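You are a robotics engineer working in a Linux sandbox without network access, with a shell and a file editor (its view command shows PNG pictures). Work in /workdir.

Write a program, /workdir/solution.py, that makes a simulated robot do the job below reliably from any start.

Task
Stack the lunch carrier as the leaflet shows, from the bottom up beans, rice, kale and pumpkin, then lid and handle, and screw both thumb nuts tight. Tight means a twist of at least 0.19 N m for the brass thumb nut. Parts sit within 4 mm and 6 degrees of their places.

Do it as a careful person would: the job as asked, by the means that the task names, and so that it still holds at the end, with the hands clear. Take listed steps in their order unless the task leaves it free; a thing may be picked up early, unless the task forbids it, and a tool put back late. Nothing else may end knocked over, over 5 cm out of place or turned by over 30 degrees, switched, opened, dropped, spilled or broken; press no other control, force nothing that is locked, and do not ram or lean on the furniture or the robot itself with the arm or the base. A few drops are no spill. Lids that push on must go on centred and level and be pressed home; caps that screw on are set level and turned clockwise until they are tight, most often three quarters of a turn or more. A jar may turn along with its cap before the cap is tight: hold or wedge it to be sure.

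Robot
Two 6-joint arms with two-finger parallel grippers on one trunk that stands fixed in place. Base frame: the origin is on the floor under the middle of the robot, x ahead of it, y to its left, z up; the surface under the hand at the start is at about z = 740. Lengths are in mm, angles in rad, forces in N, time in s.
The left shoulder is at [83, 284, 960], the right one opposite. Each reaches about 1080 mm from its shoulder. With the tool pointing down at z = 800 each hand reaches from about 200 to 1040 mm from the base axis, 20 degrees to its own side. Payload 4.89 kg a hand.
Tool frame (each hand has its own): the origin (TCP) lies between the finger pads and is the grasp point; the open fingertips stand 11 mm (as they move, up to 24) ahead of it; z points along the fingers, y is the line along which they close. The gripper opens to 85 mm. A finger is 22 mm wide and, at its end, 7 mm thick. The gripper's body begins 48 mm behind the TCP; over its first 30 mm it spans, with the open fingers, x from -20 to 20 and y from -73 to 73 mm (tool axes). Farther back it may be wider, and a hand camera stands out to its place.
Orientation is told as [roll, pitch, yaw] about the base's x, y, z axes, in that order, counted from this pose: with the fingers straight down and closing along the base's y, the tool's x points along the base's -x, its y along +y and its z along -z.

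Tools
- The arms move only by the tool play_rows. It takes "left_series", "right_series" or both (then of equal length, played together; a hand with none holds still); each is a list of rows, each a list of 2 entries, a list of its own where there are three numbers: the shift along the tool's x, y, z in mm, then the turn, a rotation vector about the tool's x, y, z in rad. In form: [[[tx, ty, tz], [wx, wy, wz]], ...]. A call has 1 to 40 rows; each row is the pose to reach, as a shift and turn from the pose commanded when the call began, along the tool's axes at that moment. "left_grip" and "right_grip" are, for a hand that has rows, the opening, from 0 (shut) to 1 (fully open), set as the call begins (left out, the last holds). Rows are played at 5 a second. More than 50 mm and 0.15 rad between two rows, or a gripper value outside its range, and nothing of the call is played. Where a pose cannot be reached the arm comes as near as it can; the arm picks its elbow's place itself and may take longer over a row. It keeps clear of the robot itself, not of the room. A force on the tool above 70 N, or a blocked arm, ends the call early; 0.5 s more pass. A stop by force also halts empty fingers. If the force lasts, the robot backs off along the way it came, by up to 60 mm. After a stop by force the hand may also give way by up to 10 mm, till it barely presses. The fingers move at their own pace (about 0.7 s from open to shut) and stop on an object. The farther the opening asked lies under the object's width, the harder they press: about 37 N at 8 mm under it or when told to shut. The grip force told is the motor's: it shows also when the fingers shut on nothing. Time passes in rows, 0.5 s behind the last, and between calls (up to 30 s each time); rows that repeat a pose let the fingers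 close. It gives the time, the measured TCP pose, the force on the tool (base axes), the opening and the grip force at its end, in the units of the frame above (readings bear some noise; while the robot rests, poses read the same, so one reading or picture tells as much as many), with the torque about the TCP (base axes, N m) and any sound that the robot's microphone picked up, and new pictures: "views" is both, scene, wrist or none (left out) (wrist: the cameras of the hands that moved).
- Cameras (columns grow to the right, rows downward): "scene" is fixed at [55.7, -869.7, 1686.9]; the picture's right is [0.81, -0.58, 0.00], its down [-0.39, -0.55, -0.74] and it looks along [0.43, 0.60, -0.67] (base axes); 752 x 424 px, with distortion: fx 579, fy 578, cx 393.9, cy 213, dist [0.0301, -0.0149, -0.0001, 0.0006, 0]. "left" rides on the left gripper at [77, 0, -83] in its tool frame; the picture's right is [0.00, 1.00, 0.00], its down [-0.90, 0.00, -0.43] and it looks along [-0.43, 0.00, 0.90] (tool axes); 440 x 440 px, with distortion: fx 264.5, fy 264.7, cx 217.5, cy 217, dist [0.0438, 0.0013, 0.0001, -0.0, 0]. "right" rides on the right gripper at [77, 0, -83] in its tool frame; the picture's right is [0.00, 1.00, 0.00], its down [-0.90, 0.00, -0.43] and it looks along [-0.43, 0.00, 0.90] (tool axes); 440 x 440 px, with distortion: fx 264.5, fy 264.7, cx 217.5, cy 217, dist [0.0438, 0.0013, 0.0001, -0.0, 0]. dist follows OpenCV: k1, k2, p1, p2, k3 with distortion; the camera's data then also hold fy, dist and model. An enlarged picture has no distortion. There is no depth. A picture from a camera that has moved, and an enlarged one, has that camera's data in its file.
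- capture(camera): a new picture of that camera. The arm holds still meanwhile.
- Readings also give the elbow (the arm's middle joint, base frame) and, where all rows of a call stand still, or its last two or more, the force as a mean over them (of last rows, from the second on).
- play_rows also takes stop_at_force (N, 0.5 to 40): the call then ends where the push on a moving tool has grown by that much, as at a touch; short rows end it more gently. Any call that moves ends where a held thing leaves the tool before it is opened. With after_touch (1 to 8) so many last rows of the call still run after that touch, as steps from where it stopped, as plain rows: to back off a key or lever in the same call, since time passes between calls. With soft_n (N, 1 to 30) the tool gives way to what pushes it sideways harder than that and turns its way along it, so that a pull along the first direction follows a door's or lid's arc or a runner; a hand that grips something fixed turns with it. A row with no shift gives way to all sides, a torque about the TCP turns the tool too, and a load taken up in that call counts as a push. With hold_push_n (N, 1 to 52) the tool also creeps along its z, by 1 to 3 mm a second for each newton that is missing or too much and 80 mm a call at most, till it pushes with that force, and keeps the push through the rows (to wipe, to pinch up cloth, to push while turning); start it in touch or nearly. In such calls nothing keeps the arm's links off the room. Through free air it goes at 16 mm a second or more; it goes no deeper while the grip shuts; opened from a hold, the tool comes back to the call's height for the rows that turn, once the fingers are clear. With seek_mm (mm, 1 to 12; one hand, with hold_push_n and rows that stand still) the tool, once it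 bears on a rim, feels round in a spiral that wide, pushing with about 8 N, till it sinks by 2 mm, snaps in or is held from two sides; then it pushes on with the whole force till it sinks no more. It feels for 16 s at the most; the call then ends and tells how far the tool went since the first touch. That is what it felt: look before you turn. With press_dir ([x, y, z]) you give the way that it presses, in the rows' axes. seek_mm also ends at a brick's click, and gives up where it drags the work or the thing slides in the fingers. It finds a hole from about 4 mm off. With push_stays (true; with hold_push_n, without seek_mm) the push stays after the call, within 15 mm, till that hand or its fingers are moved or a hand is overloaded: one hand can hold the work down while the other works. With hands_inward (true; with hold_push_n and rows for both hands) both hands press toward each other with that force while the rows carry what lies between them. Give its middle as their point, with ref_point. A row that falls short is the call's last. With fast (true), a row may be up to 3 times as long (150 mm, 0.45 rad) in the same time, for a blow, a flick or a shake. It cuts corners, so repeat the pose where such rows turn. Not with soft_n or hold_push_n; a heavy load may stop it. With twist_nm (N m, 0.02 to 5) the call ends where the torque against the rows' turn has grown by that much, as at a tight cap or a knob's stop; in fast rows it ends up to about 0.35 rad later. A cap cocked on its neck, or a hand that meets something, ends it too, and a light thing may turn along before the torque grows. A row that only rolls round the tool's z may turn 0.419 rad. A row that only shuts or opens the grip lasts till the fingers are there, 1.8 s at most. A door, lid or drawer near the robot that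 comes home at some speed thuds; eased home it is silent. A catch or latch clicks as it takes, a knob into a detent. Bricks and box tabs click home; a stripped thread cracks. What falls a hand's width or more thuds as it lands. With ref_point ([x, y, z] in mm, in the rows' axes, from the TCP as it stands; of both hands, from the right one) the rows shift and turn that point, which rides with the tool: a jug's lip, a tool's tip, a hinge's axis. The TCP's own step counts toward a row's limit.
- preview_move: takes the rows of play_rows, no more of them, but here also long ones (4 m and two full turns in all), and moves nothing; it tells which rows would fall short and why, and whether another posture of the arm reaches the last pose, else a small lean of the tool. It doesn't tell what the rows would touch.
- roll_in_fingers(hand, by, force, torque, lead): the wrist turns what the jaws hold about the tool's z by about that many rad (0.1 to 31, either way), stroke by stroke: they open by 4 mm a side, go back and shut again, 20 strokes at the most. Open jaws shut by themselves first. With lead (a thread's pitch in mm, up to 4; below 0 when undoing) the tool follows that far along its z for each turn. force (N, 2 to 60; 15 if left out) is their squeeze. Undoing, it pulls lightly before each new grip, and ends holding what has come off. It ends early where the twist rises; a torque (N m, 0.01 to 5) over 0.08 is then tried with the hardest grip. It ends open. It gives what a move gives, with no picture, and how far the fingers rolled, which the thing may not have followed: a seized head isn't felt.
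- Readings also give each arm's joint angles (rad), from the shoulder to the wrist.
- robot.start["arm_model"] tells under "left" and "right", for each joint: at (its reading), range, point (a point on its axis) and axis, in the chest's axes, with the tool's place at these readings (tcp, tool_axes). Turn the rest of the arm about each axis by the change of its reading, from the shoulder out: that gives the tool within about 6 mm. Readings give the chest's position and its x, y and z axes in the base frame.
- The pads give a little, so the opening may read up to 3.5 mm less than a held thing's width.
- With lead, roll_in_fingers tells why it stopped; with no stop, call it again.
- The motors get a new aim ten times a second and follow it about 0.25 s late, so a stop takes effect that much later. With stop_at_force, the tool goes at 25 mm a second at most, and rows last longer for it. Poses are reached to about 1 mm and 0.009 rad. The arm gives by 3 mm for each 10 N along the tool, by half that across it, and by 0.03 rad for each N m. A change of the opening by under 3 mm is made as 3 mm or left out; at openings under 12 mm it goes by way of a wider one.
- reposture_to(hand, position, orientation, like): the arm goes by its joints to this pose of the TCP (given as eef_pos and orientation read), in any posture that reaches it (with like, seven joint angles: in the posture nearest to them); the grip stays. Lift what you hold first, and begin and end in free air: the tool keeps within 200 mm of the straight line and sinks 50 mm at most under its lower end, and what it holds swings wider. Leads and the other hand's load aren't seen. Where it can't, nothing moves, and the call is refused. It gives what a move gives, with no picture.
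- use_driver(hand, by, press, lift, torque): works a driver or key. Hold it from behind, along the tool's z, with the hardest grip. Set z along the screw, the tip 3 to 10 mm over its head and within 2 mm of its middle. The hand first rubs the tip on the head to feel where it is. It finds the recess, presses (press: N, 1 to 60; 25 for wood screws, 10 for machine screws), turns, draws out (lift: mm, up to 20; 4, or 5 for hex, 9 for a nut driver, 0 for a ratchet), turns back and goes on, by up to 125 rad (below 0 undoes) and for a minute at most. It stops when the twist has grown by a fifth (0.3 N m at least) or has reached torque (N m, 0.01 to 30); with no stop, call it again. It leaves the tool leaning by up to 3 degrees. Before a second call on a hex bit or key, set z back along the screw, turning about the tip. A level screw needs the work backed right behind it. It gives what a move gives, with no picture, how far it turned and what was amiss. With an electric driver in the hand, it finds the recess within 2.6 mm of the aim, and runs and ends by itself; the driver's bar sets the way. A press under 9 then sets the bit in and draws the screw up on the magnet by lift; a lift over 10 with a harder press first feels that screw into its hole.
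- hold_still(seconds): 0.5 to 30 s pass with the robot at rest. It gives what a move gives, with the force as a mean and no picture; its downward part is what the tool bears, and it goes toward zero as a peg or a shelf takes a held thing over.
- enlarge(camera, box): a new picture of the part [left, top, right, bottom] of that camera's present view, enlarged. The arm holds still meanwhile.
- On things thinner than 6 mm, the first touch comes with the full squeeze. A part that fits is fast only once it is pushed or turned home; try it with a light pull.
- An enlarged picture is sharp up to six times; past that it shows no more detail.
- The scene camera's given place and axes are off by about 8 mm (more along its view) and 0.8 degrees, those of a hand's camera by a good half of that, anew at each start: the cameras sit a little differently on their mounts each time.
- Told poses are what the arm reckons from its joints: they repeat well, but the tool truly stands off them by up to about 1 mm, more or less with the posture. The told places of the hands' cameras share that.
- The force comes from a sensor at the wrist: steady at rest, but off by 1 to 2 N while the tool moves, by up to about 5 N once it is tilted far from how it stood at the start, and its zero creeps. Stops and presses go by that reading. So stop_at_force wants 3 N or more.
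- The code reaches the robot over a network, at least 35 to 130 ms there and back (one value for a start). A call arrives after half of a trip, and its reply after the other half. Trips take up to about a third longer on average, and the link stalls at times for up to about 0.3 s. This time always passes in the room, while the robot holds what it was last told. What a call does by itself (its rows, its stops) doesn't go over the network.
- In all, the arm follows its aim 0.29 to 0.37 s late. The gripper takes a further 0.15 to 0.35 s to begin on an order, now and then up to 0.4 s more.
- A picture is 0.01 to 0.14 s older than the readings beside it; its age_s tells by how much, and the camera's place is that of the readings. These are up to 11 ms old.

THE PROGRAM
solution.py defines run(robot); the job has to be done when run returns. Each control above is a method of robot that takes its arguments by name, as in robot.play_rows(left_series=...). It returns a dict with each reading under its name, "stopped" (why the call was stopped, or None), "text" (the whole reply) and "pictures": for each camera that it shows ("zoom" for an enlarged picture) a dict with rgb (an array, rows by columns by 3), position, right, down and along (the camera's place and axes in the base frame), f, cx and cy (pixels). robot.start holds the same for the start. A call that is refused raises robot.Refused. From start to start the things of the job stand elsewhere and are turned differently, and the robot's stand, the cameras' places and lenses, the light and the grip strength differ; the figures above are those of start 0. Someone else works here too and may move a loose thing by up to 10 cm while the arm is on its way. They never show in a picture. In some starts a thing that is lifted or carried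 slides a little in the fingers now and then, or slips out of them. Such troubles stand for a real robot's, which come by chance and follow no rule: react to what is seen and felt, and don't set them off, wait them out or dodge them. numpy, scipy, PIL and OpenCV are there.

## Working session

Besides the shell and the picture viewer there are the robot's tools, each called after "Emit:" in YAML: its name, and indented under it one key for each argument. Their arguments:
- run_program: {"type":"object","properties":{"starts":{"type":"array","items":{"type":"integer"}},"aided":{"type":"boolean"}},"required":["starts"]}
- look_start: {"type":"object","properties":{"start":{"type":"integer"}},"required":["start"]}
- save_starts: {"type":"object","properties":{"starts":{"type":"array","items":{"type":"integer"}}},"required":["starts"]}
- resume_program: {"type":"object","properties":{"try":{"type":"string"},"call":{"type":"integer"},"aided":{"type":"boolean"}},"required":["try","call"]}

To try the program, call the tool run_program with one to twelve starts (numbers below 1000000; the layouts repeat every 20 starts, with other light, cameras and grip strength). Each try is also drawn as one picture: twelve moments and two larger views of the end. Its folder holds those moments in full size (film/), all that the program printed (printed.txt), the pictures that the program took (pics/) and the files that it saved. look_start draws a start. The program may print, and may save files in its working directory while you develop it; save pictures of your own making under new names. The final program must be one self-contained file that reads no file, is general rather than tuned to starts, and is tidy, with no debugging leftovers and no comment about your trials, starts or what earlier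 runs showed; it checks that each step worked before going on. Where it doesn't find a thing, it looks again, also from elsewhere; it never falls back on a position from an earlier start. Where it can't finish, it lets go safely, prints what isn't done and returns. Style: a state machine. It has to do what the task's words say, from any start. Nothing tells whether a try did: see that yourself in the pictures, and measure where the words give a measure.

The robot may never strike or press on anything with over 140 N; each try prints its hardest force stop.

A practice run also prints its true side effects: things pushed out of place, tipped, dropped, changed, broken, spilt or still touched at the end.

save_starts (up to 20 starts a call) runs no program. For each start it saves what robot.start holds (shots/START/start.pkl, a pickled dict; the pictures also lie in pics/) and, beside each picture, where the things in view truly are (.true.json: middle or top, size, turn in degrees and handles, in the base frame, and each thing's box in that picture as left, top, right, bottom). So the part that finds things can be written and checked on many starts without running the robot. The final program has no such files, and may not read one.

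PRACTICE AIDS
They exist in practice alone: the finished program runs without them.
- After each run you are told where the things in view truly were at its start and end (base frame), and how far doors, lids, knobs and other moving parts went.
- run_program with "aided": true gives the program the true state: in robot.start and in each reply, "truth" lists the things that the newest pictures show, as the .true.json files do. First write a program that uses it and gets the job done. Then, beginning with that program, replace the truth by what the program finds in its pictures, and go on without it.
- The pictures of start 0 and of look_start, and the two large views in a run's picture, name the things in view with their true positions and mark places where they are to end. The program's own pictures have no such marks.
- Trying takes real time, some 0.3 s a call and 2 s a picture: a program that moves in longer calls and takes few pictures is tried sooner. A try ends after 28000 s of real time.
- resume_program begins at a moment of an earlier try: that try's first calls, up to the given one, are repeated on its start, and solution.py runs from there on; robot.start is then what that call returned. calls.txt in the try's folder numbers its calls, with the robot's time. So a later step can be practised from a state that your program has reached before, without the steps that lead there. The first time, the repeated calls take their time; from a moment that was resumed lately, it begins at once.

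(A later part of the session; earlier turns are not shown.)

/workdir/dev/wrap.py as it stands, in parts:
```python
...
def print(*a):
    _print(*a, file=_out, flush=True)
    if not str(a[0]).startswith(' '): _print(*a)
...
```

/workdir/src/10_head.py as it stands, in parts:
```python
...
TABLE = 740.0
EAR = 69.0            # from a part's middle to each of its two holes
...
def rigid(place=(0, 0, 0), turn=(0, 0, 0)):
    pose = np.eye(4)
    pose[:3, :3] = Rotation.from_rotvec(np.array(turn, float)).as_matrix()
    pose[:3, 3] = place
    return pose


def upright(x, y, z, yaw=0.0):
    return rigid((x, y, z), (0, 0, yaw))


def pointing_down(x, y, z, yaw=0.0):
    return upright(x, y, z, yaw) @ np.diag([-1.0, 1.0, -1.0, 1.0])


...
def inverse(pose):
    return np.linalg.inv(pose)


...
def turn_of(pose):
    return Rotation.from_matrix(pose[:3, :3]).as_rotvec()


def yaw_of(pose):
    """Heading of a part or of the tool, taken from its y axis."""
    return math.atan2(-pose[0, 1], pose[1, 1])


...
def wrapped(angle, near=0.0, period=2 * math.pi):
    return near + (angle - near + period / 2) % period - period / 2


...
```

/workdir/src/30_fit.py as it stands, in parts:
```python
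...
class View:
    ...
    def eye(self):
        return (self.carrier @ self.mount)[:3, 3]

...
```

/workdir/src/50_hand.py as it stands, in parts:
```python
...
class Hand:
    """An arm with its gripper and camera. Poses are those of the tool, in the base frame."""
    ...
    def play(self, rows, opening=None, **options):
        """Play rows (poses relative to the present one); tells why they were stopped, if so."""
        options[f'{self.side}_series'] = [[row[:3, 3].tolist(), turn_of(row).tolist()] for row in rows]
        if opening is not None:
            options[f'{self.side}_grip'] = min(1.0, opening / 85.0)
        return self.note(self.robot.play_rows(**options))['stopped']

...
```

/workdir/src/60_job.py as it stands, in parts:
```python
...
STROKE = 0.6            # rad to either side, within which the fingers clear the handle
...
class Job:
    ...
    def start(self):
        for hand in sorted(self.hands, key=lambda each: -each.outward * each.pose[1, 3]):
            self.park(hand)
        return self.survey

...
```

```bash
cd /workdir && cat src/50_hand.py
```

```text
# ---------------------------------------------------------------- one arm

CARRY_HEIGHT = 1050.0       # of the TCP, where anything that it holds passes over the carrier


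class Setback(Exception):
    """A step didn't work out; the message says how."""


class Hand:
    """An arm with its gripper and camera. Poses are those of the tool, in the base frame."""

    def __init__(self, robot, side):
        self.robot, self.side = robot, side
        self.outward = 1 if side == 'left' else -1
        self.base = np.add(robot.start['chest position'], robot.start['arm_model'][side]['point'][0])
        self.mid_yaw = -0.3 * self.outward  # the middle of the wrist's range
        self.mount = CAMERA_MOUNT
        self.lens = robot.start['pictures'][side]
        self.load = []                      # the solids that it holds, in the tool frame
        self.note(robot.start)

    def note(self, reply):
        """Take over this arm's readings from a reply."""
        def read(name):
            return reply[f'{self.side}_{name}']

        turn = Rotation.from_euler('xyz', read('orientation')).as_rotvec()
        self.pose = rigid(read('eef_pos'), turn) @ pointing_down(0, 0, 0)
        self.force = np.array(read('contact_force'), float)
        self.twist = float(read('moment')[2])
        self.gap = float(read('finger_gap'))
        return reply

    def spare_reach(self, pose):
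        """How much farther out the arm could hold the tool, pointing down at this height."""
        rise = pose[2, 3] + 242 - self.base[2]
        limit = math.hypot(math.sqrt(max(817 ** 2 - rise ** 2, 0)) + 100, 134)
        return limit - np.linalg.norm(pose[:2, 3] - self.base[:2])

    def wrist_turn(self, pose):
        return abs(wrapped(yaw_of(pose) - self.mid_yaw))

    def at_height(self, pose, z):
        """The upright pose over that one, drawn in as far as the arm's reach demands."""
        pose = pointing_down(*pose[:2, 3], z, yaw_of(pose))
        inward = self.base[:2] - pose[:2, 3]
        return shifted(pose, *inward / np.linalg.norm(inward) * max(0, 12 - self.spare_reach(pose)))

    def bulk(self, pose, opening):
        """Balls (middles, radii) that enclose fingers, gripper, camera and wrist at that pose."""
        balls = [(0, side * (opening / 2 + 5), z, 12) for side in (-1, 1) for z in (10, -10, -30)]
        balls += [(0, y, z, 24) for y in (-52, -26, 0, 26, 52) for z in (-68, -95)]
        balls += [(0, 0, z, 48) for z in (-130, -170, -210)] + [(77, 0, -95, 30), (45, 0, -110, 30)]
        balls = np.array(balls, float)
        out = np.r_[pose[:2, 3] - self.base[:2], 0]
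        length = np.linalg.norm(out)
        ahead = apply(upright(0, 0, 0, self.outward * math.asin(134 / length)), out / length)
        aside = self.outward * np.cross((0, 0, 1), ahead)
        wrist = [pose[:3, 3] + (0, 0, 242) - back * ahead + side * aside
                 for back, side in ((0, 0), (50, 0), (100, -40), (100, 0), (100, 45), (100, 90), (100, 134), (150, 134))]
        return np.r_[apply(pose, balls[:, :3]), wrist], np.r_[balls[:, 3], [48] * len(wrist)]

    def clearance(self, pose, opening, solids):
        middles, radii = self.bulk(pose, opening)
        return min((solid.distance_to(middles) - radii).min() for solid in solids)

    def play(self, rows, opening=None, **options):
        """Play rows (poses relative to the present one); tells why they were stopped, if so."""
        options[f'{self.side}_series'] = [[row[:3, 3].tolist(), turn_of(row).tolist()] for row in rows]
        if opening is not None:
            options[f'{self.side}_grip'] = min(1.0, opening / 85.0)
        return self.note(self.robot.play_rows(**options))['stopped']

    def rows_to(self, goal, pace):
        """A straight, gently starting and ending path; the wrist never turns through its dead sector."""
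        start = self.pose
        yaws = [wrapped(yaw_of(pose), self.mid_yaw) for pose in (start, goal)]
        tilts = [turn_of(inverse(pointing_down(0, 0, 0, yaw)) @ pose) for yaw, pose in zip(yaws, (start, goal))]
        way = np.linalg.norm(goal[:3, 3] - start[:3, 3])
        turn = abs(yaws[1] - yaws[0]) + np.linalg.norm(tilts[1] - tilts[0])
        count = math.ceil(max(way / pace, turn / 0.13, 0.1))
        speeds = [1.0] * count if count < 3 else [0.4] + [1.0] * count + [0.4]
        rows = []
        for share in np.cumsum(speeds) / sum(speeds):
            place, yaw, tilt = (a + share * (b - a) for a, b in ((start[:3, 3], goal[:3, 3]), yaws, tilts))
            rows.append(inverse(start) @ pointing_down(*place, yaw) @ rigid(turn=tilt))
        return rows

    def go(self, goal, pace=40.0, opening=None, **options):
        """Move to a pose, by pace mm a row at most; tells why it was stopped, if so."""
        while True:
            rows = self.rows_to(goal, pace)
            stopped = self.play(rows[:22], opening, **options)
            if stopped or len(rows) <= 22:
                return stopped

    def travel(self, goal, opening=None):
        """A move through free air, which has to arrive."""
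        stopped = self.go(goal, 28.0 if self.load else 45.0, opening)
        if stopped or np.linalg.norm(self.pose[:3, 3] - goal[:3, 3]) > 12:
            raise Setback(f'the {self.side} hand did not arrive ({stopped or "out of reach"})')

    def settle(self, goal, within=0.3):
        """Arrive, and take out what error is left."""
        self.travel(goal)
        for _ in range(3):
            error = inverse(goal) @ self.pose
            if max(np.linalg.norm(error[:2, 3]), EAR * np.linalg.norm(turn_of(error))) < within:
                break
            self.travel(goal)

    def lower(self, depth, pace, force):
        """Go straight down until something is touched; tells why it stopped, if so."""
        return self.go(shifted(self.pose, dz=-depth), pace, stop_at_force=force)

    def rise(self):
        """Go straight up, as far as the arm's reach allows, to the carrying height."""
        if self.pose[2, 3] < 850 and self.spare_reach(shifted(self.pose, dz=CARRY_HEIGHT - self.pose[2, 3])) < 12:
            self.travel(self.at_height(self.pose, 870))
        if self.pose[2, 3] < CARRY_HEIGHT - 5:
            upright_pose = self.at_height(self.pose, CARRY_HEIGHT)
            self.travel(shifted(self.pose, *(upright_pose[:3, 3] - self.pose[:3, 3])))

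    def set_jaws(self, opening):
        return self.play([np.eye(4)] * 4, opening)

    def vantage(self, points, yaw, lowest):
        """The pose that has the camera most nearly and closely over the points, with all of them in sight."""
        points = np.asarray(points, float)
        pose = pointing_down(0, 0, lowest, yaw)
        pose = shifted(pose, *(points.mean(0) - (pose @ self.mount)[:3, 3])[:2])
        steps = np.arange(-150, 151, 10)
        shifts = np.array(list(itertools.product(steps, steps, range(0, 161, 20))), float)
        view = View(self.lens, pose, self.mount, moved(gripper_shape(self.gap) + self.load, pose))
        shown = view.shows((points - shifts[:, None]).reshape(-1, 3), border=12).reshape(len(shifts), -1).mean(1)
        cost = np.linalg.norm(shifts[:, :2], axis=1) + 0.8 * shifts[:, 2] - 5000 * shown
        poses = (shifted(pose, *shifts[k]) for k in np.argsort(cost))
        return next((pose for pose in poses if self.spare_reach(pose) > 12), self.at_height(pose, lowest))

    def look(self, points=None):
        """A view of the given base-frame points, enlarged to fit them, or else the whole picture."""
        width = self.lens['rgb'].shape[1]
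        corner, side = np.zeros(2), width
        if points is not None:
            pixels = np.clip(View(self.lens, self.pose, self.mount).project(points)[0], 0, width)
            side = int(np.clip(np.ptp(pixels, axis=0).max() * 1.06 + 8, width / 6 + 1, width))
            corner = np.clip((pixels.min(0) + pixels.max(0) - side) / 2, 0, width - side)
        left, top = (int(value) for value in corner)
        picture = self.robot.enlarge(camera=self.side, box=[left, top, left + side, top + side])['pictures']['zoom']
        self.pose[:3, :3] = (camera_pose(picture) @ inverse(CAMERA_MOUNT))[:3, :3]     # finer than the reading
        screens = moved(gripper_shape(self.gap) + self.load, self.pose)
        return View(picture, self.pose.copy(), self.mount, screens)
```

```bash
cd /workdir && cat src/60_job.py
```

```text
# ---------------------------------------------------------------- the job

SURVEYS = [[(715, 270, 0.0), (505, 270, 0.0)],          # TCP x, outward y and yaw, round by round
           [(640, 90, 0.0), (620, 450, 0.0), (400, 300, 0.0)],
           [(700, 200, 0.7), (520, 380, -0.7), (430, 120, 0.3)]]
CALIBRATION = [(-1.9, 30, -50, 1040), (-1.0, 10, 60, 1075), (0.0, -25, 0, 1120),     # yaw, x, y off the frame, z
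               (0.0, 20, -70, 1050), (1.0, 35, 0, 1030), (1.9, 15, 55, 1060)]
STROKE = 0.6            # rad to either side, within which the fingers clear the handle
SNUG, TIGHT = 0.1, 0.25     # N m; the latter keeps a margin over the 0.19 asked for


class Job:
    """A state machine: each state is a method that does one step, checks it and returns the next state."""

    def __init__(self, robot):
        self.robot = robot
        self.hands = [Hand(robot, 'left'), Hand(robot, 'right')]
        self.hand = None            # the one at work; the other is parked
        self.frame = None           # the carrier's pose
        self.lying = {}             # name: pose of each loose part, as last seen
        self.stacked = []
        self.held = None            # the present part's pose in the tool frame, while it is held
        self.views = []
        self.rounds = 0             # of the survey, since it last found what it sought
        self.tries = 0              # at fitting the present part
        self.setbacks = 0

    def run(self):
        state = self.start
        while state:
            try:
                state = state()
            except (Setback, self.robot.Refused) as setback:
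                print(f'{self.part.name}: {setback}')
                self.setbacks += 1
                if state == self.give_up or self.setbacks > 3:
                    return
                state = self.recover

    @property
    def part(self):
        return PARTS[min(len(self.stacked), len(PARTS) - 1)]

    # ------------------------------------------------------------ helpers

    def park(self, hand):
        hand.rise()
        beside = 0 if self.frame is None else hand.outward * self.frame[1, 3] + 350
        hand.travel(pointing_down(340, hand.outward * max(430, beside), 1180))

    def work_with(self, hand):
        if self.hand not in (None, hand):
            self.park(self.hand)
        self.hand = hand
        return hand

    def on_carrier(self, edges=True):
        """The solids of the parts stacked so far, in the carrier's frame."""
        return [solid for part in self.stacked for solid in moved(part.kind.shape, part.seat, edges)]

    def obstacles(self):
        solids = moved(FRAME + self.on_carrier(), self.frame)
        for part in PARTS:
            if part.name in self.lying and part is not self.part:
                solids += moved(part.kind.shape, self.lying[part.name])
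        return solids

    def take_stock(self, views, parts):
        """Note where these views show the parts; tells whether they show the present one."""
        for part in parts:
            self.lying.pop(part.name, None)
        for part in parts:
            pose = find(part.kind.shape, part.patches, part.kind.swing, views, [self.frame, *self.lying.values()])
            if pose is not None:
                self.lying[part.name] = pose
        return self.part.name in self.lying

    def choose_grip(self):
        """The hand and the grip that keep farthest from other things and from the arm's limits."""
        kind, solids = self.part.kind, self.obstacles()
        options = []
        for hand, grip in itertools.product(self.hands, kind.grips):
            pose = self.lying[self.part.name] @ grip
            spare = min(hand.spare_reach(pose), hand.spare_reach(shifted(self.frame, dz=280)))
            if spare > 0 and hand.wrist_turn(pose) < 2.3:
                way = [pose] + [hand.at_height(pose, z) for z in (830, 870, 930, 990)]
                room = min(hand.clearance(step, kind.opening, solids) for step in way)
                farthest = hand.bulk(pose, kind.opening)[0][:, 0].max()
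                cost = (-4 * min(room, 25) - min(spare, 50) - 0.03 * spare + 0.3 * max(farthest, 880)
                        + 4 * hand.wrist_turn(pose) - 5 * (hand is self.hand))
                options.append((cost, room, hand, grip))
        if not options:
            raise Setback('it lies out of reach')
        _, room, hand, grip = min(options, key=lambda option: option[0])
        if room < 0:
            raise Setback('there is no room to grip it')
        return hand, grip

    def measure_grip(self):
        """Find how the part sits in the fingers, where it may have slid or swung."""
        hand, kind = self.hand, self.part.kind
        if abs(hand.gap - kind.width) > 3:
            raise Setback('it is no longer in the fingers')
        hand.load = []
        shape = moved(kind.shape, self.held)
        view = hand.look(extent(shape, hand.pose, 5))
        hand.load = shape
        pads = rigid((0, 0, 15))
        shape = moved(shape, inverse(pads))
        slack = (2, 0.7, 2, 0.01, 0.04, 0.03) if kind.swing else (2, 0.7, 2, 0.005, 0.02, 0.001)
        found = fit(shape, hand.pose @ pads, [view], slack, (8, 5, 3, 2, 1.5, 1, 1))
        if found.match < 0.8:
            starts = [rigid((0, 0, slide), (0, swing, 0)) for slide in (0, 4, 8, 12) for swing in (-0.16, -0.08, 0, 0.08, 0.16)]
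            fits = [fit(shape, hand.pose @ pads @ start, [view], slack, (8, 5, 3, 2, 1.5, 1)) for start in starts]
            found = max([found] + fits, key=lambda each: each.match)
        if found.match < 0.5:
            raise Setback('its place in the fingers cannot be made out')
        self.held = inverse(hand.pose) @ found.pose @ inverse(pads) @ self.held
        hand.load = moved(kind.shape, self.held)

    def look_at_carrier(self, points, yaw):
        """Go to where the camera sees these points of the carrier best, and view all of it from there."""
        hand, whole = self.hand, FRAME + self.on_carrier()
        top = extent(whole, self.frame)[:, 2].max()
        hang = extent(gripper_shape(hand.gap) + hand.load, np.eye(4))[:, 2].max()
        pose = hand.vantage(apply(self.frame, points), yaw, top + hang + 18)
        if distance(hand.pose, pose) > 160:
            hand.rise()
            hand.travel(hand.at_height(pose, max(CARRY_HEIGHT, pose[2, 3])))
        elif hand.pose[2, 3] < top + hang + 15:
            hand.travel(shifted(hand.pose, dz=top + hang + 18 - hand.pose[2, 3]))
        hand.travel(pose)
        view = hand.look(extent(whole, self.frame, 8))
        found = locate(whole, self.frame, [view], (3, 3, 1, 0.004, 0.004, 0.05), 8, 0.1)
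        if found.match < GOOD_MATCH:
            raise Setback('the carrier is not where it was')
        return view, found.pose

    def sight_rods(self, yaw):
        """Correct the carrier's pose by a close look at both rods' tips."""
        tips = [extent(ROD_TIP, upright(x, 0, 0), 4) for x in (EAR, -EAR)]
        view, pose = self.look_at_carrier(np.concatenate(tips), yaw)
        views = [view] + [self.hand.look(apply(pose, 1.5 * tip - 0.5 * tip.mean(0))) for tip in tips]
        found = fit(FRAME + self.on_carrier(edges=False), pose, views, (1.5, 1.5, 1, 0.004, 0.004, 0.02), (6, 4, 2.5, 1.5, 1))
        if found.match < 0.45:
            raise Setback('the rods cannot be made out')
        self.frame = upright(*apply(found.pose, (0, 0, ROD_TOP))[:2], TABLE, yaw_of(found.pose))

    def sight_axis(self, part, yaw):
        """Correct where a nut's rod stands by a look from straight above, at its tip or at the nut on it."""
        axis = upright(part.seat[0, 3], 0, 0)
        shape = moved(NUT, upright(0, 0, 180)) if part in self.stacked else ROD_TIP
        _, pose = self.look_at_carrier(extent(shape, axis, 6), yaw)
        view = self.hand.look(extent(shape, pose @ axis, 6))
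        found = locate(shape, pose @ axis, [view], (1.5, 1.5, 2, 0.001, 0.001, 0.001), 2.5, 0)
        if found.match < 0.4:
            raise Setback('its rod cannot be made out')
        self.frame = upright(*apply(found.pose, (0, 0, ROD_TOP))[:2], TABLE, yaw_of(pose)) @ inverse(axis)

    def tool_over_seat(self, height):
        """The tool's pose that has the held part level over its seat, with its holes that high over the rods."""
        part, hand = self.part, self.hand
        seat = self.frame @ part.seat
        seat[2, 3] = TABLE + ROD_TOP + height - part.kind.mouth
        if part.kind is NUTS:
            tool = self.nut_pose(part, STROKE)
            return shifted(tool, *(seat - tool @ self.held)[:3, 3])
        poses = [seat @ upright(0, 0, 0, turn) @ inverse(self.held) for turn in (0, math.pi)]
        return min(poses, key=lambda pose: hand.wrist_turn(pose) - 0.03 * min(hand.spare_reach(pose), 50))

    def nut_pose(self, part, turn=0.0):
        """The tool's pose on a nut that sits on its rod, turned that far from the middle of its stroke."""
        yaw = wrapped(yaw_of(self.frame), self.hand.mid_yaw, math.pi)
        return pointing_down(*(self.frame @ part.seat)[:2, 3], TABLE + 207.5, yaw + turn)

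    def screw(self, part, twist, strokes):
        """Turn a nut clockwise, stroke by stroke, up to that twist; gives the twist at the end of each stroke."""
        hand, twists = self.hand, []
        still = [np.eye(4)]
        for _ in range(strokes):
            back = inverse(hand.pose) @ self.nut_pose(part, STROKE)
            hand.play(still * 3 + [rigid(turn=turn_of(back) * (0, 0, share)) for share in (0.27, 0.54, 0.8)] + [back], 35.5)
            zero = hand.twist
            hand.play(still * 4 + [rigid(turn=(0, 0, 2 * STROKE * k / 3)) for k in (1, 2, 3)], 0, twist_nm=twist + 0.03)
            if abs(hand.gap - NUTS.width) > 3:
                raise Setback('the fingers find no nut on the rod')
            twists.append(abs(hand.twist - zero))
            if twists[-1] >= twist:
                break
        return twists

    def let_go(self, opening):
        self.hand.set_jaws(opening)
        self.held, self.hand.load = None, []

    # ------------------------------------------------------------ states

    def start(self):
        for hand in sorted(self.hands, key=lambda each: -each.outward * each.pose[1, 3]):
            self.park(hand)
        return self.survey

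    def survey(self):
        """Look over the whole table, from new places each round."""
        if self.rounds >= len(SURVEYS):
            return self.give_up
        self.views = []
        for hand in sorted(self.hands, key=lambda each: each is not self.hand):
            self.work_with(hand).rise()
            for x, y, yaw in SURVEYS[self.rounds]:
                hand.travel(hand.at_height(pointing_down(x, hand.outward * y, 0, hand.outward * yaw), 1180), 85)
                self.views.append((hand, hand.look()))
        self.rounds += 1
        if self.frame is None:
            self.frame = find(FRAME, FRAME_PATCHES, math.pi / 2, [view for _, view in self.views])
            return self.survey if self.frame is None else self.calibrate
        return self.list_parts

    def calibrate(self):
        """Find how each hand's camera sits on its mount, by looking at the empty frame from all round."""
        for hand in sorted(self.hands, key=lambda each: each is not self.hand):
            self.work_with(hand)
            views, pose = [], self.frame
            for yaw, x, y, z in CALIBRATION:
                goal = pointing_down(*self.frame[:2, 3], z, hand.mid_yaw + yaw) @ rigid((-x, -y, 0))
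                hand.travel(hand.at_height(goal, z))
                views.append(hand.look(extent(FRAME, pose, 10)))
                if len(views) == 1:
                    pose = locate(FRAME, pose, views, STANDING, 25, 0.15).pose
                pose, _, hand.mount = fit(FRAME, pose, views, (8, 8, 0.02, 0.001, 0.001, 0.03), (10, 7, 5, 3, 2, 1.5, 1),
                                          mount_slack=(4, 4, 4, 0.007, 0.007, 0.007))
                for view in views:
                    view.mount = hand.mount
            self.frame = upright(*pose[:2, 3], TABLE, yaw_of(pose))
        return self.list_parts

    def list_parts(self):
        for hand, view in self.views:
            view.mount = hand.mount
        if not self.take_stock([view for _, view in self.views], PARTS[len(self.stacked):]):
            return self.survey
        self.rounds = 0
        return self.approach

    def approach(self):
        """Go over the part and see whether it is still there."""
        part = self.part
        if part.name not in self.lying:
            return self.survey
        hand, self.grip = self.choose_grip()
        self.work_with(hand).rise()
        before = self.lying[part.name]
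        hand.travel(hand.at_height(before @ self.grip, CARRY_HEIGHT), part.kind.opening)
        if not self.take_stock([hand.look()], [part]):
            return self.survey
        now = self.lying[part.name]
        turn = wrapped(yaw_of(now) - yaw_of(before), 0, math.pi) if part.kind.swing else 0.0
        self.lying[part.name] = upright(*now[:3, 3], yaw_of(before) + turn)
        return self.pick if distance(now, before) < 12 and abs(turn) < 0.15 else self.approach

    def pick(self):
        """Look once more from close by, then grip the part and lift it."""
        hand, part, kind = self.hand, self.part, self.part.kind
        for _ in range(3):
            before = self.lying[part.name]
            goal = before @ self.grip
            hand.settle(hand.at_height(goal, goal[2, 3] + 55), 1.0)
            view = hand.look(extent(kind.shape, before, 8))
            found = locate(kind.shape, before, [view], STANDING, 6, min(kind.swing, 0.1))
            if found.match < GOOD_MATCH:
                raise Setback('it is not where it was seen')
            self.lying[part.name] = upright(*found.pose[:2, 3], TABLE, yaw_of(found.pose if kind.swing else before))
            if distance(found.pose, before) < 3:
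                break
        goal = self.lying[part.name] @ self.grip
        hand.settle(hand.at_height(goal, goal[2, 3] + 42), 0.5)
        if hand.go(goal, 5, stop_at_force=5):
            raise Setback('the fingers met something on their way down')
        hand.set_jaws(0)
        if abs(hand.gap - kind.width) > 2.5:
            raise Setback(f'the fingers shut at {hand.gap:.1f} mm')
        self.held = inverse(self.grip)
        hand.load = moved(kind.shape, self.held)
        hand.travel(hand.at_height(hand.pose, hand.pose[2, 3] + 60))
        self.measure_grip()
        hand.rise()
        return self.align

    def align(self):
        """Bring the part's holes right over the rods."""
        hand, part = self.hand, self.part
        yaw = yaw_of(self.tool_over_seat(0))
        if part.kind is NUTS:
            self.sight_axis(part, yaw)
        else:
            self.sight_rods(yaw)
        goal = self.tool_over_seat(12)
        if hand.pose[2, 3] > goal[2, 3] + 20:
            hand.travel(shifted(goal, dz=hand.pose[2, 3] - goal[2, 3]))
        hand.travel(goal)
        self.measure_grip()
        hand.settle(self.tool_over_seat(4))
        return self.set_nut if part.kind is NUTS else self.thread

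    def thread(self):
        """Lower the part down the rods until it rests on its seat."""
        hand, part = self.hand, self.part

        def height():
            return (hand.pose @ self.held)[2, 3] - TABLE - part.seat[2, 3]

        before = self.held
        stopped = hand.lower(10, 2, 3)
        self.measure_grip()
        ends = [(EAR, 0, 0), (-EAR, 0, 0)]
        if stopped or np.abs(apply(self.held, ends) - apply(before, ends)).max() > 2.5:
            raise Setback('its holes missed the rods')
        stopped = height() > 8 and hand.lower(height() - 6, 5, 6)
        if not stopped:
            hand.lower(height() + 4, 1.5, 5)
        if height() > 3:
            raise Setback(f'it stopped {height():.0f} mm over its seat')
        self.let_go(part.kind.opening)
        hand.rise()
        return self.inspect

    def set_nut(self):
        """Set the nut on its rod, and turn it under a light push until it drops onto the thread."""
        hand, part = self.hand, self.part
        hand.lower(14, 1.5, 4)
        for way in (1, -1, 1):
            hand.play([rigid(turn=(0, 0, way * 2 * STROKE * k / 9)) for k in range(1, 10)], hold_push_n=6)
            if (hand.pose @ self.held)[2, 3] < TABLE + part.seat[2, 3] + 1.8:
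                self.let_go(35.5)
                return self.run_down
        raise Setback('it does not go onto its rod')

    def run_down(self):
        """Turn the nut most of the way down, so that the handle stays level until both nuts are on."""
        self.screw(self.part, SNUG, 24)
        self.hand.set_jaws(35.5)
        self.hand.rise()
        self.stacked.append(self.part)
        self.lying.pop(self.part.name, None)
        return self.tighten if len(self.stacked) == len(PARTS) else self.approach

    def inspect(self):
        """See that the part sits where it belongs."""
        hand, part = self.hand, self.part
        seat = self.frame @ part.seat
        view = hand.look(extent(part.kind.shape, seat, 8))
        view.screens += moved(FRAME + self.on_carrier(), self.frame)
        found = locate(part.kind.shape, seat, [view], (2, 2, 3, 0.02, 0.02, 0.03), 4, 0.05)
        if found.match < 0.5 or np.linalg.norm((found.pose - seat)[:3, 3]) > 4:
            raise Setback('it is not seen on its seat')
        self.stacked.append(part)
        self.lying.pop(part.name, None)
        return self.approach

    def tighten(self):
        """Tighten the nuts by turns until both hold."""
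        hand = self.hand
        first, second = PARTS[-2:]
        for part, twist in ((second, SNUG), (first, TIGHT), (second, TIGHT), (first, TIGHT)):
            self.sight_axis(part, yaw_of(self.nut_pose(part)))
            hand.travel(hand.at_height(self.nut_pose(part), hand.pose[2, 3]), 35.5)
            hand.settle(shifted(self.nut_pose(part), dz=25))
            if hand.lower(25, 5, 5):
                raise Setback('the fingers met something on their way down')
            self.screw(part, twist, 16)
            hand.set_jaws(35.5)
        return self.finish

    def recover(self):
        hand = self.hand
        if self.held is not None and abs(hand.gap - self.part.kind.width) < 3:
            hand.rise()
            return self.align
        near = self.held is not None and distance(hand.pose, self.frame) < 80
        self.let_go(self.part.kind.opening)
        hand.rise()
        return self.inspect if near else self.approach

    def finish(self):
        self.park(self.hand)

    def give_up(self):
        self.park(self.hand)


def run(robot):
    Job(robot).run()
```

```bash
cd /workdir && cat dev/wrap.py dev/build.sh dev/lg.py dev/vt.py dev/t1.py; ls runs | tail -30
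```

```text
# ======== development wrapper ========
import pickle, time, traceback
_L = dict(log=[], reply=None, truth=None, state='', clock=0)
_print = print; _out = open('dev.txt', 'w')
def print(*a):
    _print(*a, file=_out, flush=True)
    if not str(a[0]).startswith(' '): _print(*a)
def _say(p): return '(%.1f %.1f %.1f yaw %.1f tilt %.1f %.1f)' % (*p[:3, 3], math.degrees(yaw_of(p)), math.degrees(p[2, 0]), math.degrees(p[2, 1]))
def _true(name, near=None):
    ts = [t for t in _L['truth'] or [] if name in t['name']]
    if not ts: return None
    ps = [upright(*t['centre'][:2], t['foot_top_z'][0], math.radians(t['yaw'])) for t in ts]
    return min(ps, key=lambda p: 0 if near is None else np.linalg.norm((p - near)[:3, 3]))
def _err(pose, name):
    t = _true(name, pose)
    if t is None: return ''
    d = (pose - t)[:3, 3]
    return 'err[%.1f %.1f %.1f %.1f]' % (*d, 0 if 'nut' in name else math.degrees(wrapped(yaw_of(pose) - yaw_of(t), 0, math.pi)))
def _key(part): return [w for w in ('bean', 'rice', 'kale', 'pumpkin', 'lid', 'handle', 'nut') if w in part.name][0]
def _hook(cls, name, after):
    f = getattr(cls, name)
    def g(self, *a, **k):
        r = f(self, *a, **k); after(self, r, *a, **k); return r
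    g.__name__ = name; setattr(cls, name, g)
_fit = fit
def fit(*a, **k):
    r = _fit(*a, **k); _L.setdefault('m', []).append(r.match); return r
def _m():
    m = _L.get('m', []); _L['m'] = []
    return 'm ' + ' '.join('%.2f' % x for x in (m if len(m) < 6 else [m[0], max(m), m[-1]]))
def _state(name):
    f = getattr(Job, name)
    def g(self):
        _L['state'] = name; _L['job'] = self; _L['m'] = []
        print(' %5.0f #%d %s %s %s' % (_L['clock'], _L.get('n', 0), name, self.part.name, self.hand.side if self.hand else ''))
        r = f(self)
        if name == 'calibrate':
            for h in self.hands:
                d = inverse(CAMERA_MOUNT) @ h.mount; print('    mount', np.round(d[:3, 3], 1), np.round(turn_of(d) * 1000, 1))
            print('    frame', _say(self.frame), _err(self.frame, 'frame'), _m())
        if name in ('approach', 'inspect'): print('    ', _m())
        return r
    g.__name__ = name; setattr(Job, name, g)
for _n in [n for n in 'start survey calibrate list_parts approach pick align thread set_nut run_down inspect tighten recover put_back find_carrier finish give_up'.split() if hasattr(Job, n)]: _state(_n)
_hook(Job, 'measure_grip', lambda s, r: print('    held', _say(inverse(s.held) ), 'gap %.1f' % s.hand.gap, _err(s.hand.pose @ s.held, _key(s.part)), _m()))
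for _n in ('sight_rods', 'sight_axis'): _hook(Job, _n, lambda s, r, *a, **k: print('    carrier', _say(s.frame), _err(s.frame, 'frame'), _m()))
_hook(Job, 'screw', lambda s, r, *a, **k: print('    twists', ' '.join('%.2f' % x for x in r), 'grip', _L['reply'].get(s.hand.side + '_grip_force'), 'F', s.hand.force, _L['reply']['stopped']))
_hook(Job, 'choose_grip', lambda s, r: print('    grip', r[0].side, _say(s.lying[s.part.name] @ r[1]), 'spare %.0f' % r[0].spare_reach(s.lying[s.part.name] @ r[1])))
_hook(Hand, 'lower', lambda s, r, *a: print('    lower', np.round(a, 1), 'z %.1f' % s.pose[2, 3], 'F', s.force, (r or '')[:60]))
def _looked(s, v, *a):
    j = _L.get('job'); p = _L['reply']['pictures']['zoom']
    _L['log'].append(dict(state=_L['state'], part=j.part.name, side=s.side, pic=p, truth=_L['truth'], tool=v.carrier, mount=v.mount, gap=s.gap, held=j.held,
                          frame=j.frame, stacked=len(j.stacked), lying=dict(j.lying), n=_L.get('n')))
_hook(Hand, 'look', _looked)
class _Robot:
    def __init__(self, r): self.r = r; self.start = r.start; self.Refused = r.Refused
    def __getattr__(self, n):
        f = getattr(self.r, n)
        def g(**k):
            r = f(**k); _L['reply'] = r; _L['clock'] = r.get('clock', _L['clock']); _L['n'] = _L.get('n', 0) + 1
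            if n == 'enlarge': _L['truth'] = r.get('truth')
            if r.get('stopped') and 'stop_at_force' not in k and 'twist_nm' not in k: print('    STOP', r['stopped'][:150])
            for line in r.get('text', '').split('\n'):
                if any(w in line for w in ('thud', 'crack', 'short')) and n != 'enlarge': print('    TEXT', line[:160])
            return r
        return g
_run = run
def run(robot):
    try: _run(_Robot(robot))
    except Exception: print(traceback.format_exc())
    pickle.dump(_L['log'], open('log.pkl', 'wb'))
    print('end clock', _L['clock'], 'calls', _L.get('n'), 'pictures', len(_L['log']))
#!/bin/bash
# dev/build.sh [extra files appended]   (no arguments: the final program)
cd /workdir && cat src/*.py "$@" > solution.py && python3 -c "import ast;ast.parse(open('solution.py').read())" && wc -l solution.py
exec(open('/workdir/dev/vt.py').read())
P={p.name:p for p in PARTS}
def load(run): return pickle.load(open(f'/workdir/runs/{run}/log.pkl','rb'))
def view_of(e,load=False):
    scr=gripper_shape(e['gap'])+(moved(P[e['part']].kind.shape,e['held']) if load and e['held'] is not None else [])
    return View(e['pic'],e['tool'],e['mount'],moved(scr,e['tool']))
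def inhand(log):
    """entries that are pictures of the held part"""
    out=[]
    for k,e in enumerate(log):
        if e['held'] is None: continue
        if e['state'] in('pick','thread') or (e['state']=='align' and (k+1==len(log) or log[k+1]['state']!='align')): out.append(e)
    return out
import glob, pickle, sys, time
src = ''.join(open(f).read() for f in sorted(glob.glob('/workdir/src/*.py')))
exec(compile(src, 'src', 'exec'))
from PIL import Image
np.set_printoptions(precision=2, suppress=True, linewidth=200)
def overlay(view, shape, pose, scale=1, col=(255,0,255)):
    im = cv2.resize(view.rgb, None, fx=scale, fy=scale, interpolation=cv2.INTER_CUBIC).copy()
    pts, nrm, w = view.edges_of(shape, pose)
    for u, v in view.project(apply(pose, pts))[0]:
        cv2.circle(im, (int(((u + .5) * scale - .5) * 16), int(((v + .5) * scale - .5) * 16)), 12, col, -1, cv2.LINE_AA, 4)
    return im
def sheet(ims, cols, out='/workdir/v/a.png'):
    w, h = max(i.shape[1] for i in ims), max(i.shape[0] for i in ims)
    M = Image.new('RGB', (w * cols, h * ((len(ims) + cols - 1) // cols)))
    for k, i in enumerate(ims): M.paste(Image.fromarray(i), ((k % cols) * w, (k // cols) * h))
    M.save(out)
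def true_pose(truth, name, k=0):
    t = [x for x in truth if name in x['name']][k]
    return upright(t['centre'][0], t['centre'][1], t['foot_top_z'][0], math.radians(t['yaw']))
def say(p): return '(%.2f %.2f %.2f yaw %.2f tilt %.2f %.2f)' % (*p[:3, 3], math.degrees(yaw_of(p)), math.degrees(p[2,0]), math.degrees(p[2,1]))
def saym(m):
    d = inverse(CAMERA_MOUNT) @ m
    return '%s %s' % (d[:3, 3], turn_of(d) * 1000)


def run(robot):
    robot.start['pictures'] = robot.capture(camera='left')['pictures']
    robot.start.setdefault('chest position', [0, 0, 960]); robot.start.setdefault('arm_model', dict(left=dict(point=[[60, 420, 0]])))
    h = Hand(robot, 'left')
    def say(tag, s=None):
        t = [t for t in robot.capture(camera='left')['truth'] if 'nut' in t['name'] and t['centre'][2] > 800]
        print(tag, np.round(h.pose[:3, 3], 1), round(yaw_of(h.pose), 2), h.force, h.twist, h.gap, (s or '')[:60], [(x['centre'], x['foot_top_z'], x['tilt']) for x in t])
    say('start')
    I = np.eye(4)
    say('push', h.play([I] * 3, hold_push_n=6))
    say('turn', h.play([rigid(turn=(0, 0, .1 * k)) for k in range(1, 7)], hold_push_n=6))
    say('back', h.play([rigid(turn=(0, 0, -.1 * k)) for k in range(1, 13)], hold_push_n=6))
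    say('turn', h.play([rigid(turn=(0, 0, .1 * k)) for k in range(1, 7)], hold_push_n=6))
    say('open', h.set_jaws(35.5))
008_start5
009_start5
010_start5
011_start5
012_start5
013_start5
014_start5
015_start5
016_start20
016_start21
016_start22
016_start23
016_start24
016_start25
016_start26
016_start27
016_start28
016_start29
017_start23
017_start30
018_start23
018_start30
018_start34
019_start30
020_start23
020_start24
020_start31
020_start32
020_start34
020_start36
```

```bash
cd /workdir && cat runs/020_start34/dev.txt | tail -40; tail -30 runs/020_start34/calls.txt | cut -c1-200; ls runs/020_start34
```

```text
    held (-0.0 -0.5 64.8 yaw 89.7 tilt -0.1 -0.3) gap 70.0 err[-0.2 0.5 0.5 -0.0] m 0.90 0.90 0.90 0.82
   395 #253 align handle right
    carrier (639.4 -78.7 740.0 yaw -10.3 tilt -0.0 0.0) err[-0.6 0.3 0.0 -0.3] m 0.84 0.84 0.85 0.91
    held (0.0 -0.5 64.7 yaw 89.7 tilt -0.1 -0.3) gap 70.0 err[0.3 -0.1 0.6 -0.3] m 0.94
   407 #264 thread handle right
    lower [10  2  3] z 987.7 F [-0.2 -0.1  0. ] 
    held (-0.0 -0.5 64.7 yaw 89.7 tilt -0.1 -0.3) gap 70.0 err[-0.3 -0.1 0.0 -0.3] m 0.93
    lower [7. 5. 6.] z 980.7 F [-0.3 -0.5  0.5] 
    lower [10.   1.5  5. ] z 974.7 F [ 0.1  0.1 -0.1] stopped in row 9 (right hand): the force on the tool changed
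   416 #270 inspect handle right
     m 0.79 0.80 0.76
   416 #271 approach first nut right
    grip left (731.3 310.8 766.5 yaw 22.5 tilt 0.0 -0.0) spare 245
     m 1.00
   422 #274 pick first nut left
    held (-0.2 -0.1 26.6 yaw 22.5 tilt -0.4 0.0) gap 25.7 err[-0.1 0.5 0.7 0.0] m 0.96 0.90
   438 #284 align first nut left
    carrier (639.9 -78.1 740.0 yaw -10.7 tilt 0.0 0.0) err[-0.1 0.9 0.0 -0.7] m 0.86 0.87 0.86 0.87 0.72
    held (-0.1 -0.1 26.6 yaw 22.5 tilt -0.4 0.1) gap 25.7 err[-0.1 -0.4 0.4 0.0] m 0.84
   450 #295 set_nut first nut left
    lower [14.   1.5  4. ] z 950.7 F [ 0.5 -0.3  0. ] stopped in row 12 (left hand): the force on the tool changed
   458 #298 run_down first nut left
    twists 0.02 0.00 0.03 0.01 0.02 0.03 0.03 0.02 0.03 0.03 0.01 0.02 0.04 0.03 0.04 0.04 0.03 0.05 0.04 0.04 0.05 0.02 0.10 grip 35.7 F [7.8 0.2 0.6] None
   581 #346 approach second nut left
     m 
   581 #346 survey second nut left
   594 #355 list_parts second nut right
   594 #355 approach second nut right
    grip left (766.9 362.8 766.5 yaw 22.5 tilt 0.0 0.0) spare 216
     m 1.00
   601 #358 pick second nut left
    held (-0.1 -0.0 26.4 yaw 22.5 tilt -0.4 -0.1) gap 25.2 err[-0.1 0.1 -0.2 0.0] m 0.95 0.89
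   617 #369 align second nut left
    carrier (646.1 -80.4 740.0 yaw -13.0 tilt 0.0 0.0) err[-0.9 0.6 0.0 -0.0] m 0.91 0.91 0.91 0.80 0.84
    held (-0.0 0.0 26.2 yaw 22.5 tilt -0.5 -0.1) gap 25.2 err[0.3 0.3 0.3 0.0] m 0.82
   630 #380 set_nut second nut left
    lower [14.   1.5  4. ] z 954.2 F [ 1.2 -0.1  0.6] stopped in row 7 (left hand): the force on the tool changed 
   637 #383 run_down second nut left
second nut: row 7 steps farther than a row can; nothing moved
end clock 636.6 calls 383 pictures 96
354 594.1 s play_rows
355 594.2 s enlarge
356 597.2 s play_rows
357 600.6 s play_rows
358 600.7 s enlarge
359 603.2 s play_rows
360 604.1 s play_rows
361 604.2 s enlarge
362 605.1 s play_rows
363 606.1 s play_rows
364 607.0 s play_rows
365 609.9 s play_rows
366 612.0 s play_rows
367 613.7 s play_rows
368 613.8 s enlarge
369 616.6 s play_rows
370 621.0 s play_rows
371 621.9 s play_rows
372 622.0 s enlarge
373 623.1 s enlarge
374 624.9 s play_rows
375 626.0 s play_rows
376 626.1 s enlarge
377 627.0 s play_rows
378 627.9 s play_rows
379 628.9 s play_rows
380 629.8 s play_rows
381 631.8 s play_rows
382 634.3 s play_rows
383 636.6 s play_rows
calls.txt
dev.txt
film
film.png
log.pkl
pics
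printed.txt
solution.py
```

```bash
cd /workdir && for s in 23 24 31 32 36; do echo == $s; grep -n -A14 "set_nut" runs/020_start$s/dev.txt | head -24 | cut -c1-220; done
```

```text
== 23
106:   375 #243 set_nut first nut left
107-    lower [14.   1.5  4. ] z 954.2 F [-0.3  0.1  0.1] stopped in row 7 (left hand): the force on the tool changed 
108-   382 #246 run_down first nut left
109-first nut: row 7 steps farther than a row can; nothing moved
110-   386 #248 recover first nut left
111-   390 #250 approach first nut left
112-    grip left (902.3 181.0 766.5 yaw 0.0 tilt 0.0 0.0) spare 50
113-     m 
114-   393 #252 survey first nut left
115-   406 #261 list_parts first nut right
116-   406 #261 approach first nut right
117-    grip left (641.4 356.1 766.5 yaw -22.5 tilt 0.0 -0.0) spare 340
118-     m 1.00
119-   412 #264 pick first nut left
120-    held (0.3 -0.4 25.3 yaw -22.5 tilt -0.2 0.0) gap 25.7 err[-0.1 0.0 1.9 0.0] m 0.89 0.91
--
124:   441 #286 set_nut first nut left
125-    lower [14.   1.5  4. ] z 963.7 F [-0.7  1.4  3.4] stopped in row 3 (left hand): the force on the tool changed 
126-first nut: it does not go onto its rod
127-   450 #290 recover first nut left
128-   452 #291 align first nut left
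129-    carrier (574.3 -57.0 740.0 yaw -6.8 tilt 0.0 0.0) err[-0.7 0.0 0.0 0.2] m 0.71 0.71 0.53
130-    held (0.2 -0.3 21.2 yaw -22.5 tilt -0.5 -0.0) gap 24.8 err[-0.2 0.1 0.6 0.0] m 0.81
131:   463 #301 set_nut first nut left
== 24
106:   360 #236 set_nut first nut right
107-    lower [14.   1.5  4. ] z 950.4 F [0.4 0.7 0.3] stopped in row 10 (right hand): the force on the tool change
108-   367 #239 run_down first nut right
109-first nut: row 7 steps farther than a row can; nothing moved
110-   367 #239 recover first nut right
111-   371 #241 approach first nut right
112-    grip right (650.8 190.7 766.5 yaw 22.5 tilt 0.0 0.0) spare 76
113-     m 
114-   374 #243 survey first nut right
115-   387 #252 list_parts first nut left
116-   387 #252 approach first nut left
117-    grip left (461.6 115.8 766.5 yaw -22.5 tilt 0.0 0.0) spare 422
118-     m 1.00 1.00
119-   391 #254 pick first nut left
120-    held (0.4 -0.4 26.1 yaw -22.5 tilt -0.2 0.0) gap 25.7 err[-0.0 0.5 0.3 0.0] m 0.98 0.93
--
127:   419 #277 set_nut first nut left
128-    lower [14.   1.5  4. ] z 965.5 F [-0.1  0.1  0.5] stopped in row 4 (left hand): the force on the tool changed 
129-first nut: it does not go onto its rod
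130-   428 #281 recover first nut left
131-   430 #282 align first nut left
132-first nut: its rod cannot be made out
133-end clock 433.1 calls 285 pictures 91
== 31
115:   388 #260 set_nut first nut left
116-    lower [14.   1.5  4. ] z 949.1 F [-0.1 -0.1  0.3] stopped in row 9 (left hand): the force on the tool changed 
117-   395 #263 run_down first nut left
118-first nut: row 7 steps farther than a row can; nothing moved
119-   400 #265 recover first nut left
120-   403 #267 approach first nut left
121-    grip left (753.6 497.2 766.5 yaw -22.5 tilt 0.0 0.0) spare 227
122-     m 
123-   408 #269 survey first nut left
124-   420 #278 list_parts first nut right
125-   420 #278 approach first nut right
126-    grip left (614.9 457.9 766.5 yaw -22.5 tilt -0.0 -0.0) spare 369
127-     m 1.00
128-   426 #281 pick first nut left
129-    held (0.6 -0.3 25.7 yaw -22.5 tilt -0.3 -0.1) gap 25.6 err[0.1 -0.2 1.3 0.0] m 0.94 0.82
--
146:   472 #314 set_nut first nut left
147-    lower [14.   1.5  4. ] z 964.0 F [-1.9  0.   4.2] stopped in row 4 (left hand): the force on the tool changed 
148-first nut: it does not go onto its rod
149-end clock 480.4 calls 318 pictures 94
== 32
125:   402 #265 set_nut first nut left
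126-    lower [14.   1.5  4. ] z 953.2 F [ 0.2 -0.1  0. ] stopped in row 8 (left hand): the force on the tool changed 
127-   409 #268 run_down first nut left
128-first nut: row 7 steps farther than a row can; nothing moved
129-   414 #270 recover first nut left
130-   418 #272 approach first nut left
131-    grip left (766.7 300.0 766.5 yaw -22.5 tilt 0.0 0.0) spare 209
132-     m 
133-   422 #274 survey first nut left
134-   434 #283 list_parts first nut right
135-   434 #283 approach first nut right
136-    grip left (727.6 443.4 766.5 yaw -22.5 tilt 0.0 -0.0) spare 257
137-     m 1.00
138-   440 #286 pick first nut left
139-    held (0.1 -0.0 25.8 yaw -22.5 tilt -0.1 -0.1) gap 25.5 err[-0.3 0.7 0.5 0.0] m 0.97 0.89
--
143:   468 #306 set_nut first nut left
144-    lower [14.   1.5  4. ] z 964.2 F [-0.3  0.3  2.6] stopped in row 4 (left hand): the force on the tool changed 
145-first nut: it does not go onto its rod
146-end clock 476.6 calls 310 pictures 93
== 36
```

```bash
cd /workdir && cat > dev/t2.py <<'EOF'


def run(robot):
    robot.start['pictures'] = robot.capture(camera='left')['pictures']
    robot.start.setdefault('chest position', [0, 0, 960]); robot.start.setdefault('arm_model', dict(left=dict(point=[[60, 420, 0]])))
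    h = Hand(robot, 'left')
    import os; print(os.getcwd(), os.path.exists('/workdir/runs/020_start34/log.pkl'))
    def say(tag, s=None):
        tr = robot.capture(camera='left')['truth']
        t = [t for t in tr if 'nut' in t['name'] and t['centre'][2] > 800]
        f = [t for t in tr if 'frame' in t['name']]
        print(tag, np.round(h.pose[:3, 3], 1), '%.2f' % yaw_of(h.pose), h.force, h.twist, h.gap, (s or '')[:30], [(x['centre'], x['tilt']) for x in t], [(x['centre'][:2], x['yaw']) for x in f])
    say('start')
    I = np.eye(4); still = [I]
    yaw = wrapped(math.radians(-10.7), h.mid_yaw, math.pi)
    c = (upright(639.9, -78.1, 0, math.radians(-10.7)) @ upright(EAR, 0, 0))[:2, 3]
    for k in range(7):
        back = inverse(h.pose) @ pointing_down(*c, TABLE + 207.5, yaw + STROKE)
        h.play(still * 3 + [rigid(turn=turn_of(back) * (0, 0, share)) for share in (0.33, 0.66, 1)] + [back], 35.5)
        say('back')
        h.play(still * 4, 0)
        say('shut')
        h.play([rigid(turn=(0, 0, 2 * STROKE * k / 3)) for k in (1, 2, 3)], twist_nm=0.13)
        say('turn')
EOF
dev/build.sh dev/t2.py
```

```text
1041 solution.py
```

Emit:
resume_program:
  try: "020_start34"
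  call: 298
  aided: true

```text
start 34: the program ran to its end; ended at 501 s after 44 calls; force stops 0; side effects: carrier nut1 is still touched; picture: runs/021_start34/film.png
truly, at the start (base frame, mm): lunch carrier frame middle [640.0, -79.0, 834.0], turned 170.0 degrees; blue bean tin middle [806.0, -296.0, 761.0], turned -87.0 degrees; red rice tin middle [717.0, 177.0, 761.0], turned -179.0 degrees; yellow kale tin middle [527.0, -343.0, 761.0], turned -62.0 degrees; green pumpkin tin middle [958.0, 216.0, 761.0], turned 2.0 degrees; lunch carrier lid middle [827.0, -29.0, 758.0], turned -83.0 degrees; lunch carrier handle middle [720.0, -541.0, 774.0], turned 101.0 degrees; brass thumb nut middle [770.0, 364.0, 748.0], turned 34.0 degrees; brass thumb nut middle [734.0, 312.0, 748.0], turned -103.0 degrees
truly, at the end (base frame, mm): lunch carrier frame middle [641.0, -78.0, 834.0], turned 169.0 degrees; blue bean tin middle [640.0, -78.0, 773.0], turned 169.0 degrees; red rice tin middle [641.0, -78.0, 809.0], turned 170.0 degrees; yellow kale tin middle [641.0, -79.0, 845.0], turned -11.0 degrees; green pumpkin tin middle [640.0, -79.0, 881.0], turned -11.0 degrees; lunch carrier lid middle [641.0, -79.0, 914.0], turned -11.0 degrees; lunch carrier handle middle [640.0, -79.0, 944.0], turned 169.0 degrees; brass thumb nut middle [770.0, 364.0, 748.0], turned 34.0 degrees; brass thumb nut middle [708.0, -91.0, 931.0], turned 65.0 degrees; lunch carrier leaflet middle [1054.0, -123.0, 873.0], turned -87.0 degrees
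/workdir/runs/021_start34 True
start [707.8 -90.8 947.3] -0.79 [0.7 0.  0.2] 0.01 35.5  [([708.0, -91.0, 932.0], 0)] [([640.0, -79.0], 170.0)]
back [707.9 -91.  947.3] 0.42 [ 0.7 -0.2  0. ] 0.02 35.5  [([708.0, -91.0, 932.0], 0)] [([640.0, -79.0], 170.0)]
shut [708.  -91.1 947.9] 0.41 [ 1.  -0.7  0.3] 0.01 24.8  [([708.0, -91.0, 932.0], 0)] [([640.0, -79.0], 170.0)]
turn [708.  -90.7 947.7] -0.78 [ 0.4  0.2 -0.1] 0.06 24.8  [([708.0, -91.0, 932.0], 0)] [([640.0, -79.0], 170.0)]
back [707.7 -91.5 947.7] 0.41 [0.9 0.  0.3] 0.01 36.0  [([708.0, -91.0, 932.0], 0)] [([640.0, -79.0], 170.0)]
shut [707.5 -91.3 947.6] 0.41 [-0.2  1.3  0.6] 0.01 25.7  [([708.0, -91.0, 932.0], 0)] [([640.0, -79.0], 169.0)]
turn [707.3 -90.7 947.5] -0.79 [0.9 3.3 0.4] 0.03 25.7  [([708.0, -91.0, 932.0], 0)] [([640.0, -79.0], 169.0)]
back [708.1 -91.9 948. ] 0.42 [ 0.6 -0.2  0.2] 0.01 35.2  [([708.0, -91.0, 932.0], 0)] [([640.0, -79.0], 169.0)]
shut [707.8 -91.5 948.1] 0.42 [ 0.8 -0.2 -0.1] 0.02 26.0  [([708.0, -92.0, 932.0], 0)] [([640.0, -79.0], 169.0)]
turn [707.8 -91.  947.7] -0.78 [1.4 3.  0.3] 0.03 26.0  [([708.0, -92.0, 931.0], 0)] [([640.0, -79.0], 169.0)]
back [707.6 -91.9 947.8] 0.41 [ 0.9  0.  -0.1] 0.01 35.5  [([708.0, -92.0, 931.0], 0)] [([640.0, -79.0], 169.0)]
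shut [707.5 -91.8 947.9] 0.41 [0.4 0.7 0.1] 0.03 25.2  [([708.0, -92.0, 931.0], 0)] [([640.0, -79.0], 169.0)]
turn [707.7 -90.8 947.9] -0.79 [1.4 3.2 0.1] 0.04 25.2  [([708.0, -92.0, 931.0], 0)] [([640.0, -79.0], 169.0)]
back [707.3 -91.9 946.8] 0.41 [0.7 0.3 0.2] 0.0 36.0  [([708.0, -92.0, 931.0], 0)] [([640.0, -79.0], 169.0)]
shut [707.3 -91.9 946.8] 0.41 [0.7 0.2 0.6] 0.01 25.7  [([708.0, -92.0, 931.0], 0)] [([640.0, -79.0], 169.0)]
turn [707.7 -91.3 946.8] -0.79 [-1.5  3.5  0.9] 0.04 25.7  [([708.0, -92.0, 931.0], 0)] [([640.0, -79.0], 169.0)]
back [707.5 -91.1 947.8] 0.42 [ 0.6  0.3 -0.1] 0.01 35.2  [([708.0, -92.0, 931.0], 0)] [([640.0, -79.0], 169.0)]
shut [708.  -91.5 947.8] 0.42 [ 2.5 -1.3 -0.4] 0.01 26.0  [([708.0, -92.0, 931.0], 0)] [([641.0, -79.0], 169.0)]
turn [708.3 -91.3 947.6] -0.78 [ 0.2  1.  -0.1] 0.02 26.0  [([708.0, -92.0, 931.0], 0)] [([641.0, -79.0], 169.0)]
back [707.3 -91.1 948. ] 0.41 [0.8 0.1 0.5] 0.0 35.5  [([708.0, -92.0, 931.0], 0)] [([641.0, -79.0], 169.0)]
shut [707.8 -91.6 948.2] 0.41 [ 2.4 -1.6  0.1] 0.02 25.7  [([708.0, -91.0, 931.0], 0)] [([641.0, -78.0], 169.0)]
turn [707.8 -90.1 948. ] -0.79 [ 1.6  3.1 -0.3] 0.03 25.7  [([708.0, -91.0, 931.0], 0)] [([641.0, -78.0], 169.0)]
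```

```bash
cd /workdir && cat > dev/t2.py <<'EOF'


def run(robot):
    robot.start['pictures'] = robot.capture(camera='left')['pictures']
    robot.start.setdefault('chest position', [0, 0, 960]); robot.start.setdefault('arm_model', dict(left=dict(point=[[60, 420, 0]])))
    h = Hand(robot, 'left')
    def truth():
        tr = robot.capture(camera='left')['truth']
        t = [t for t in tr if 'nut' in t['name'] and t['centre'][2] > 800]
        f = [t for t in tr if 'frame' in t['name']]
        return '%s %s %s' % (t[0]['centre'], f[0]['centre'][:2], f[0]['yaw'])
    I = np.eye(4); still = [I]
    yaw = wrapped(math.radians(-10.7), h.mid_yaw, math.pi)
    c = (upright(639.9, -78.1, 0, math.radians(-10.7)) @ upright(EAR, 0, 0))[:2, 3]
    for k in range(27):
        back = inverse(h.pose) @ pointing_down(*c, TABLE + 207.5, yaw + STROKE)
        h.play(still * 3 + [rigid(turn=turn_of(back) * (0, 0, share)) for share in (0.33, 0.66, 1)] + [back], 35.5)
        p0, f0 = h.pose[:2, 3] - c, h.force
        h.play(still * 4 + [rigid(turn=(0, 0, 2 * STROKE * k / 3)) for k in (1, 2, 3)], 0, twist_nm=0.13)
        print(k, np.round(p0, 1), np.round(h.pose[:2, 3] - c, 1), np.round(h.force - f0, 1), h.twist, h.gap, truth() if k % 2 == 0 else '')
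EOF
dev/build.sh dev/t2.py
```

```text
1037 solution.py
```

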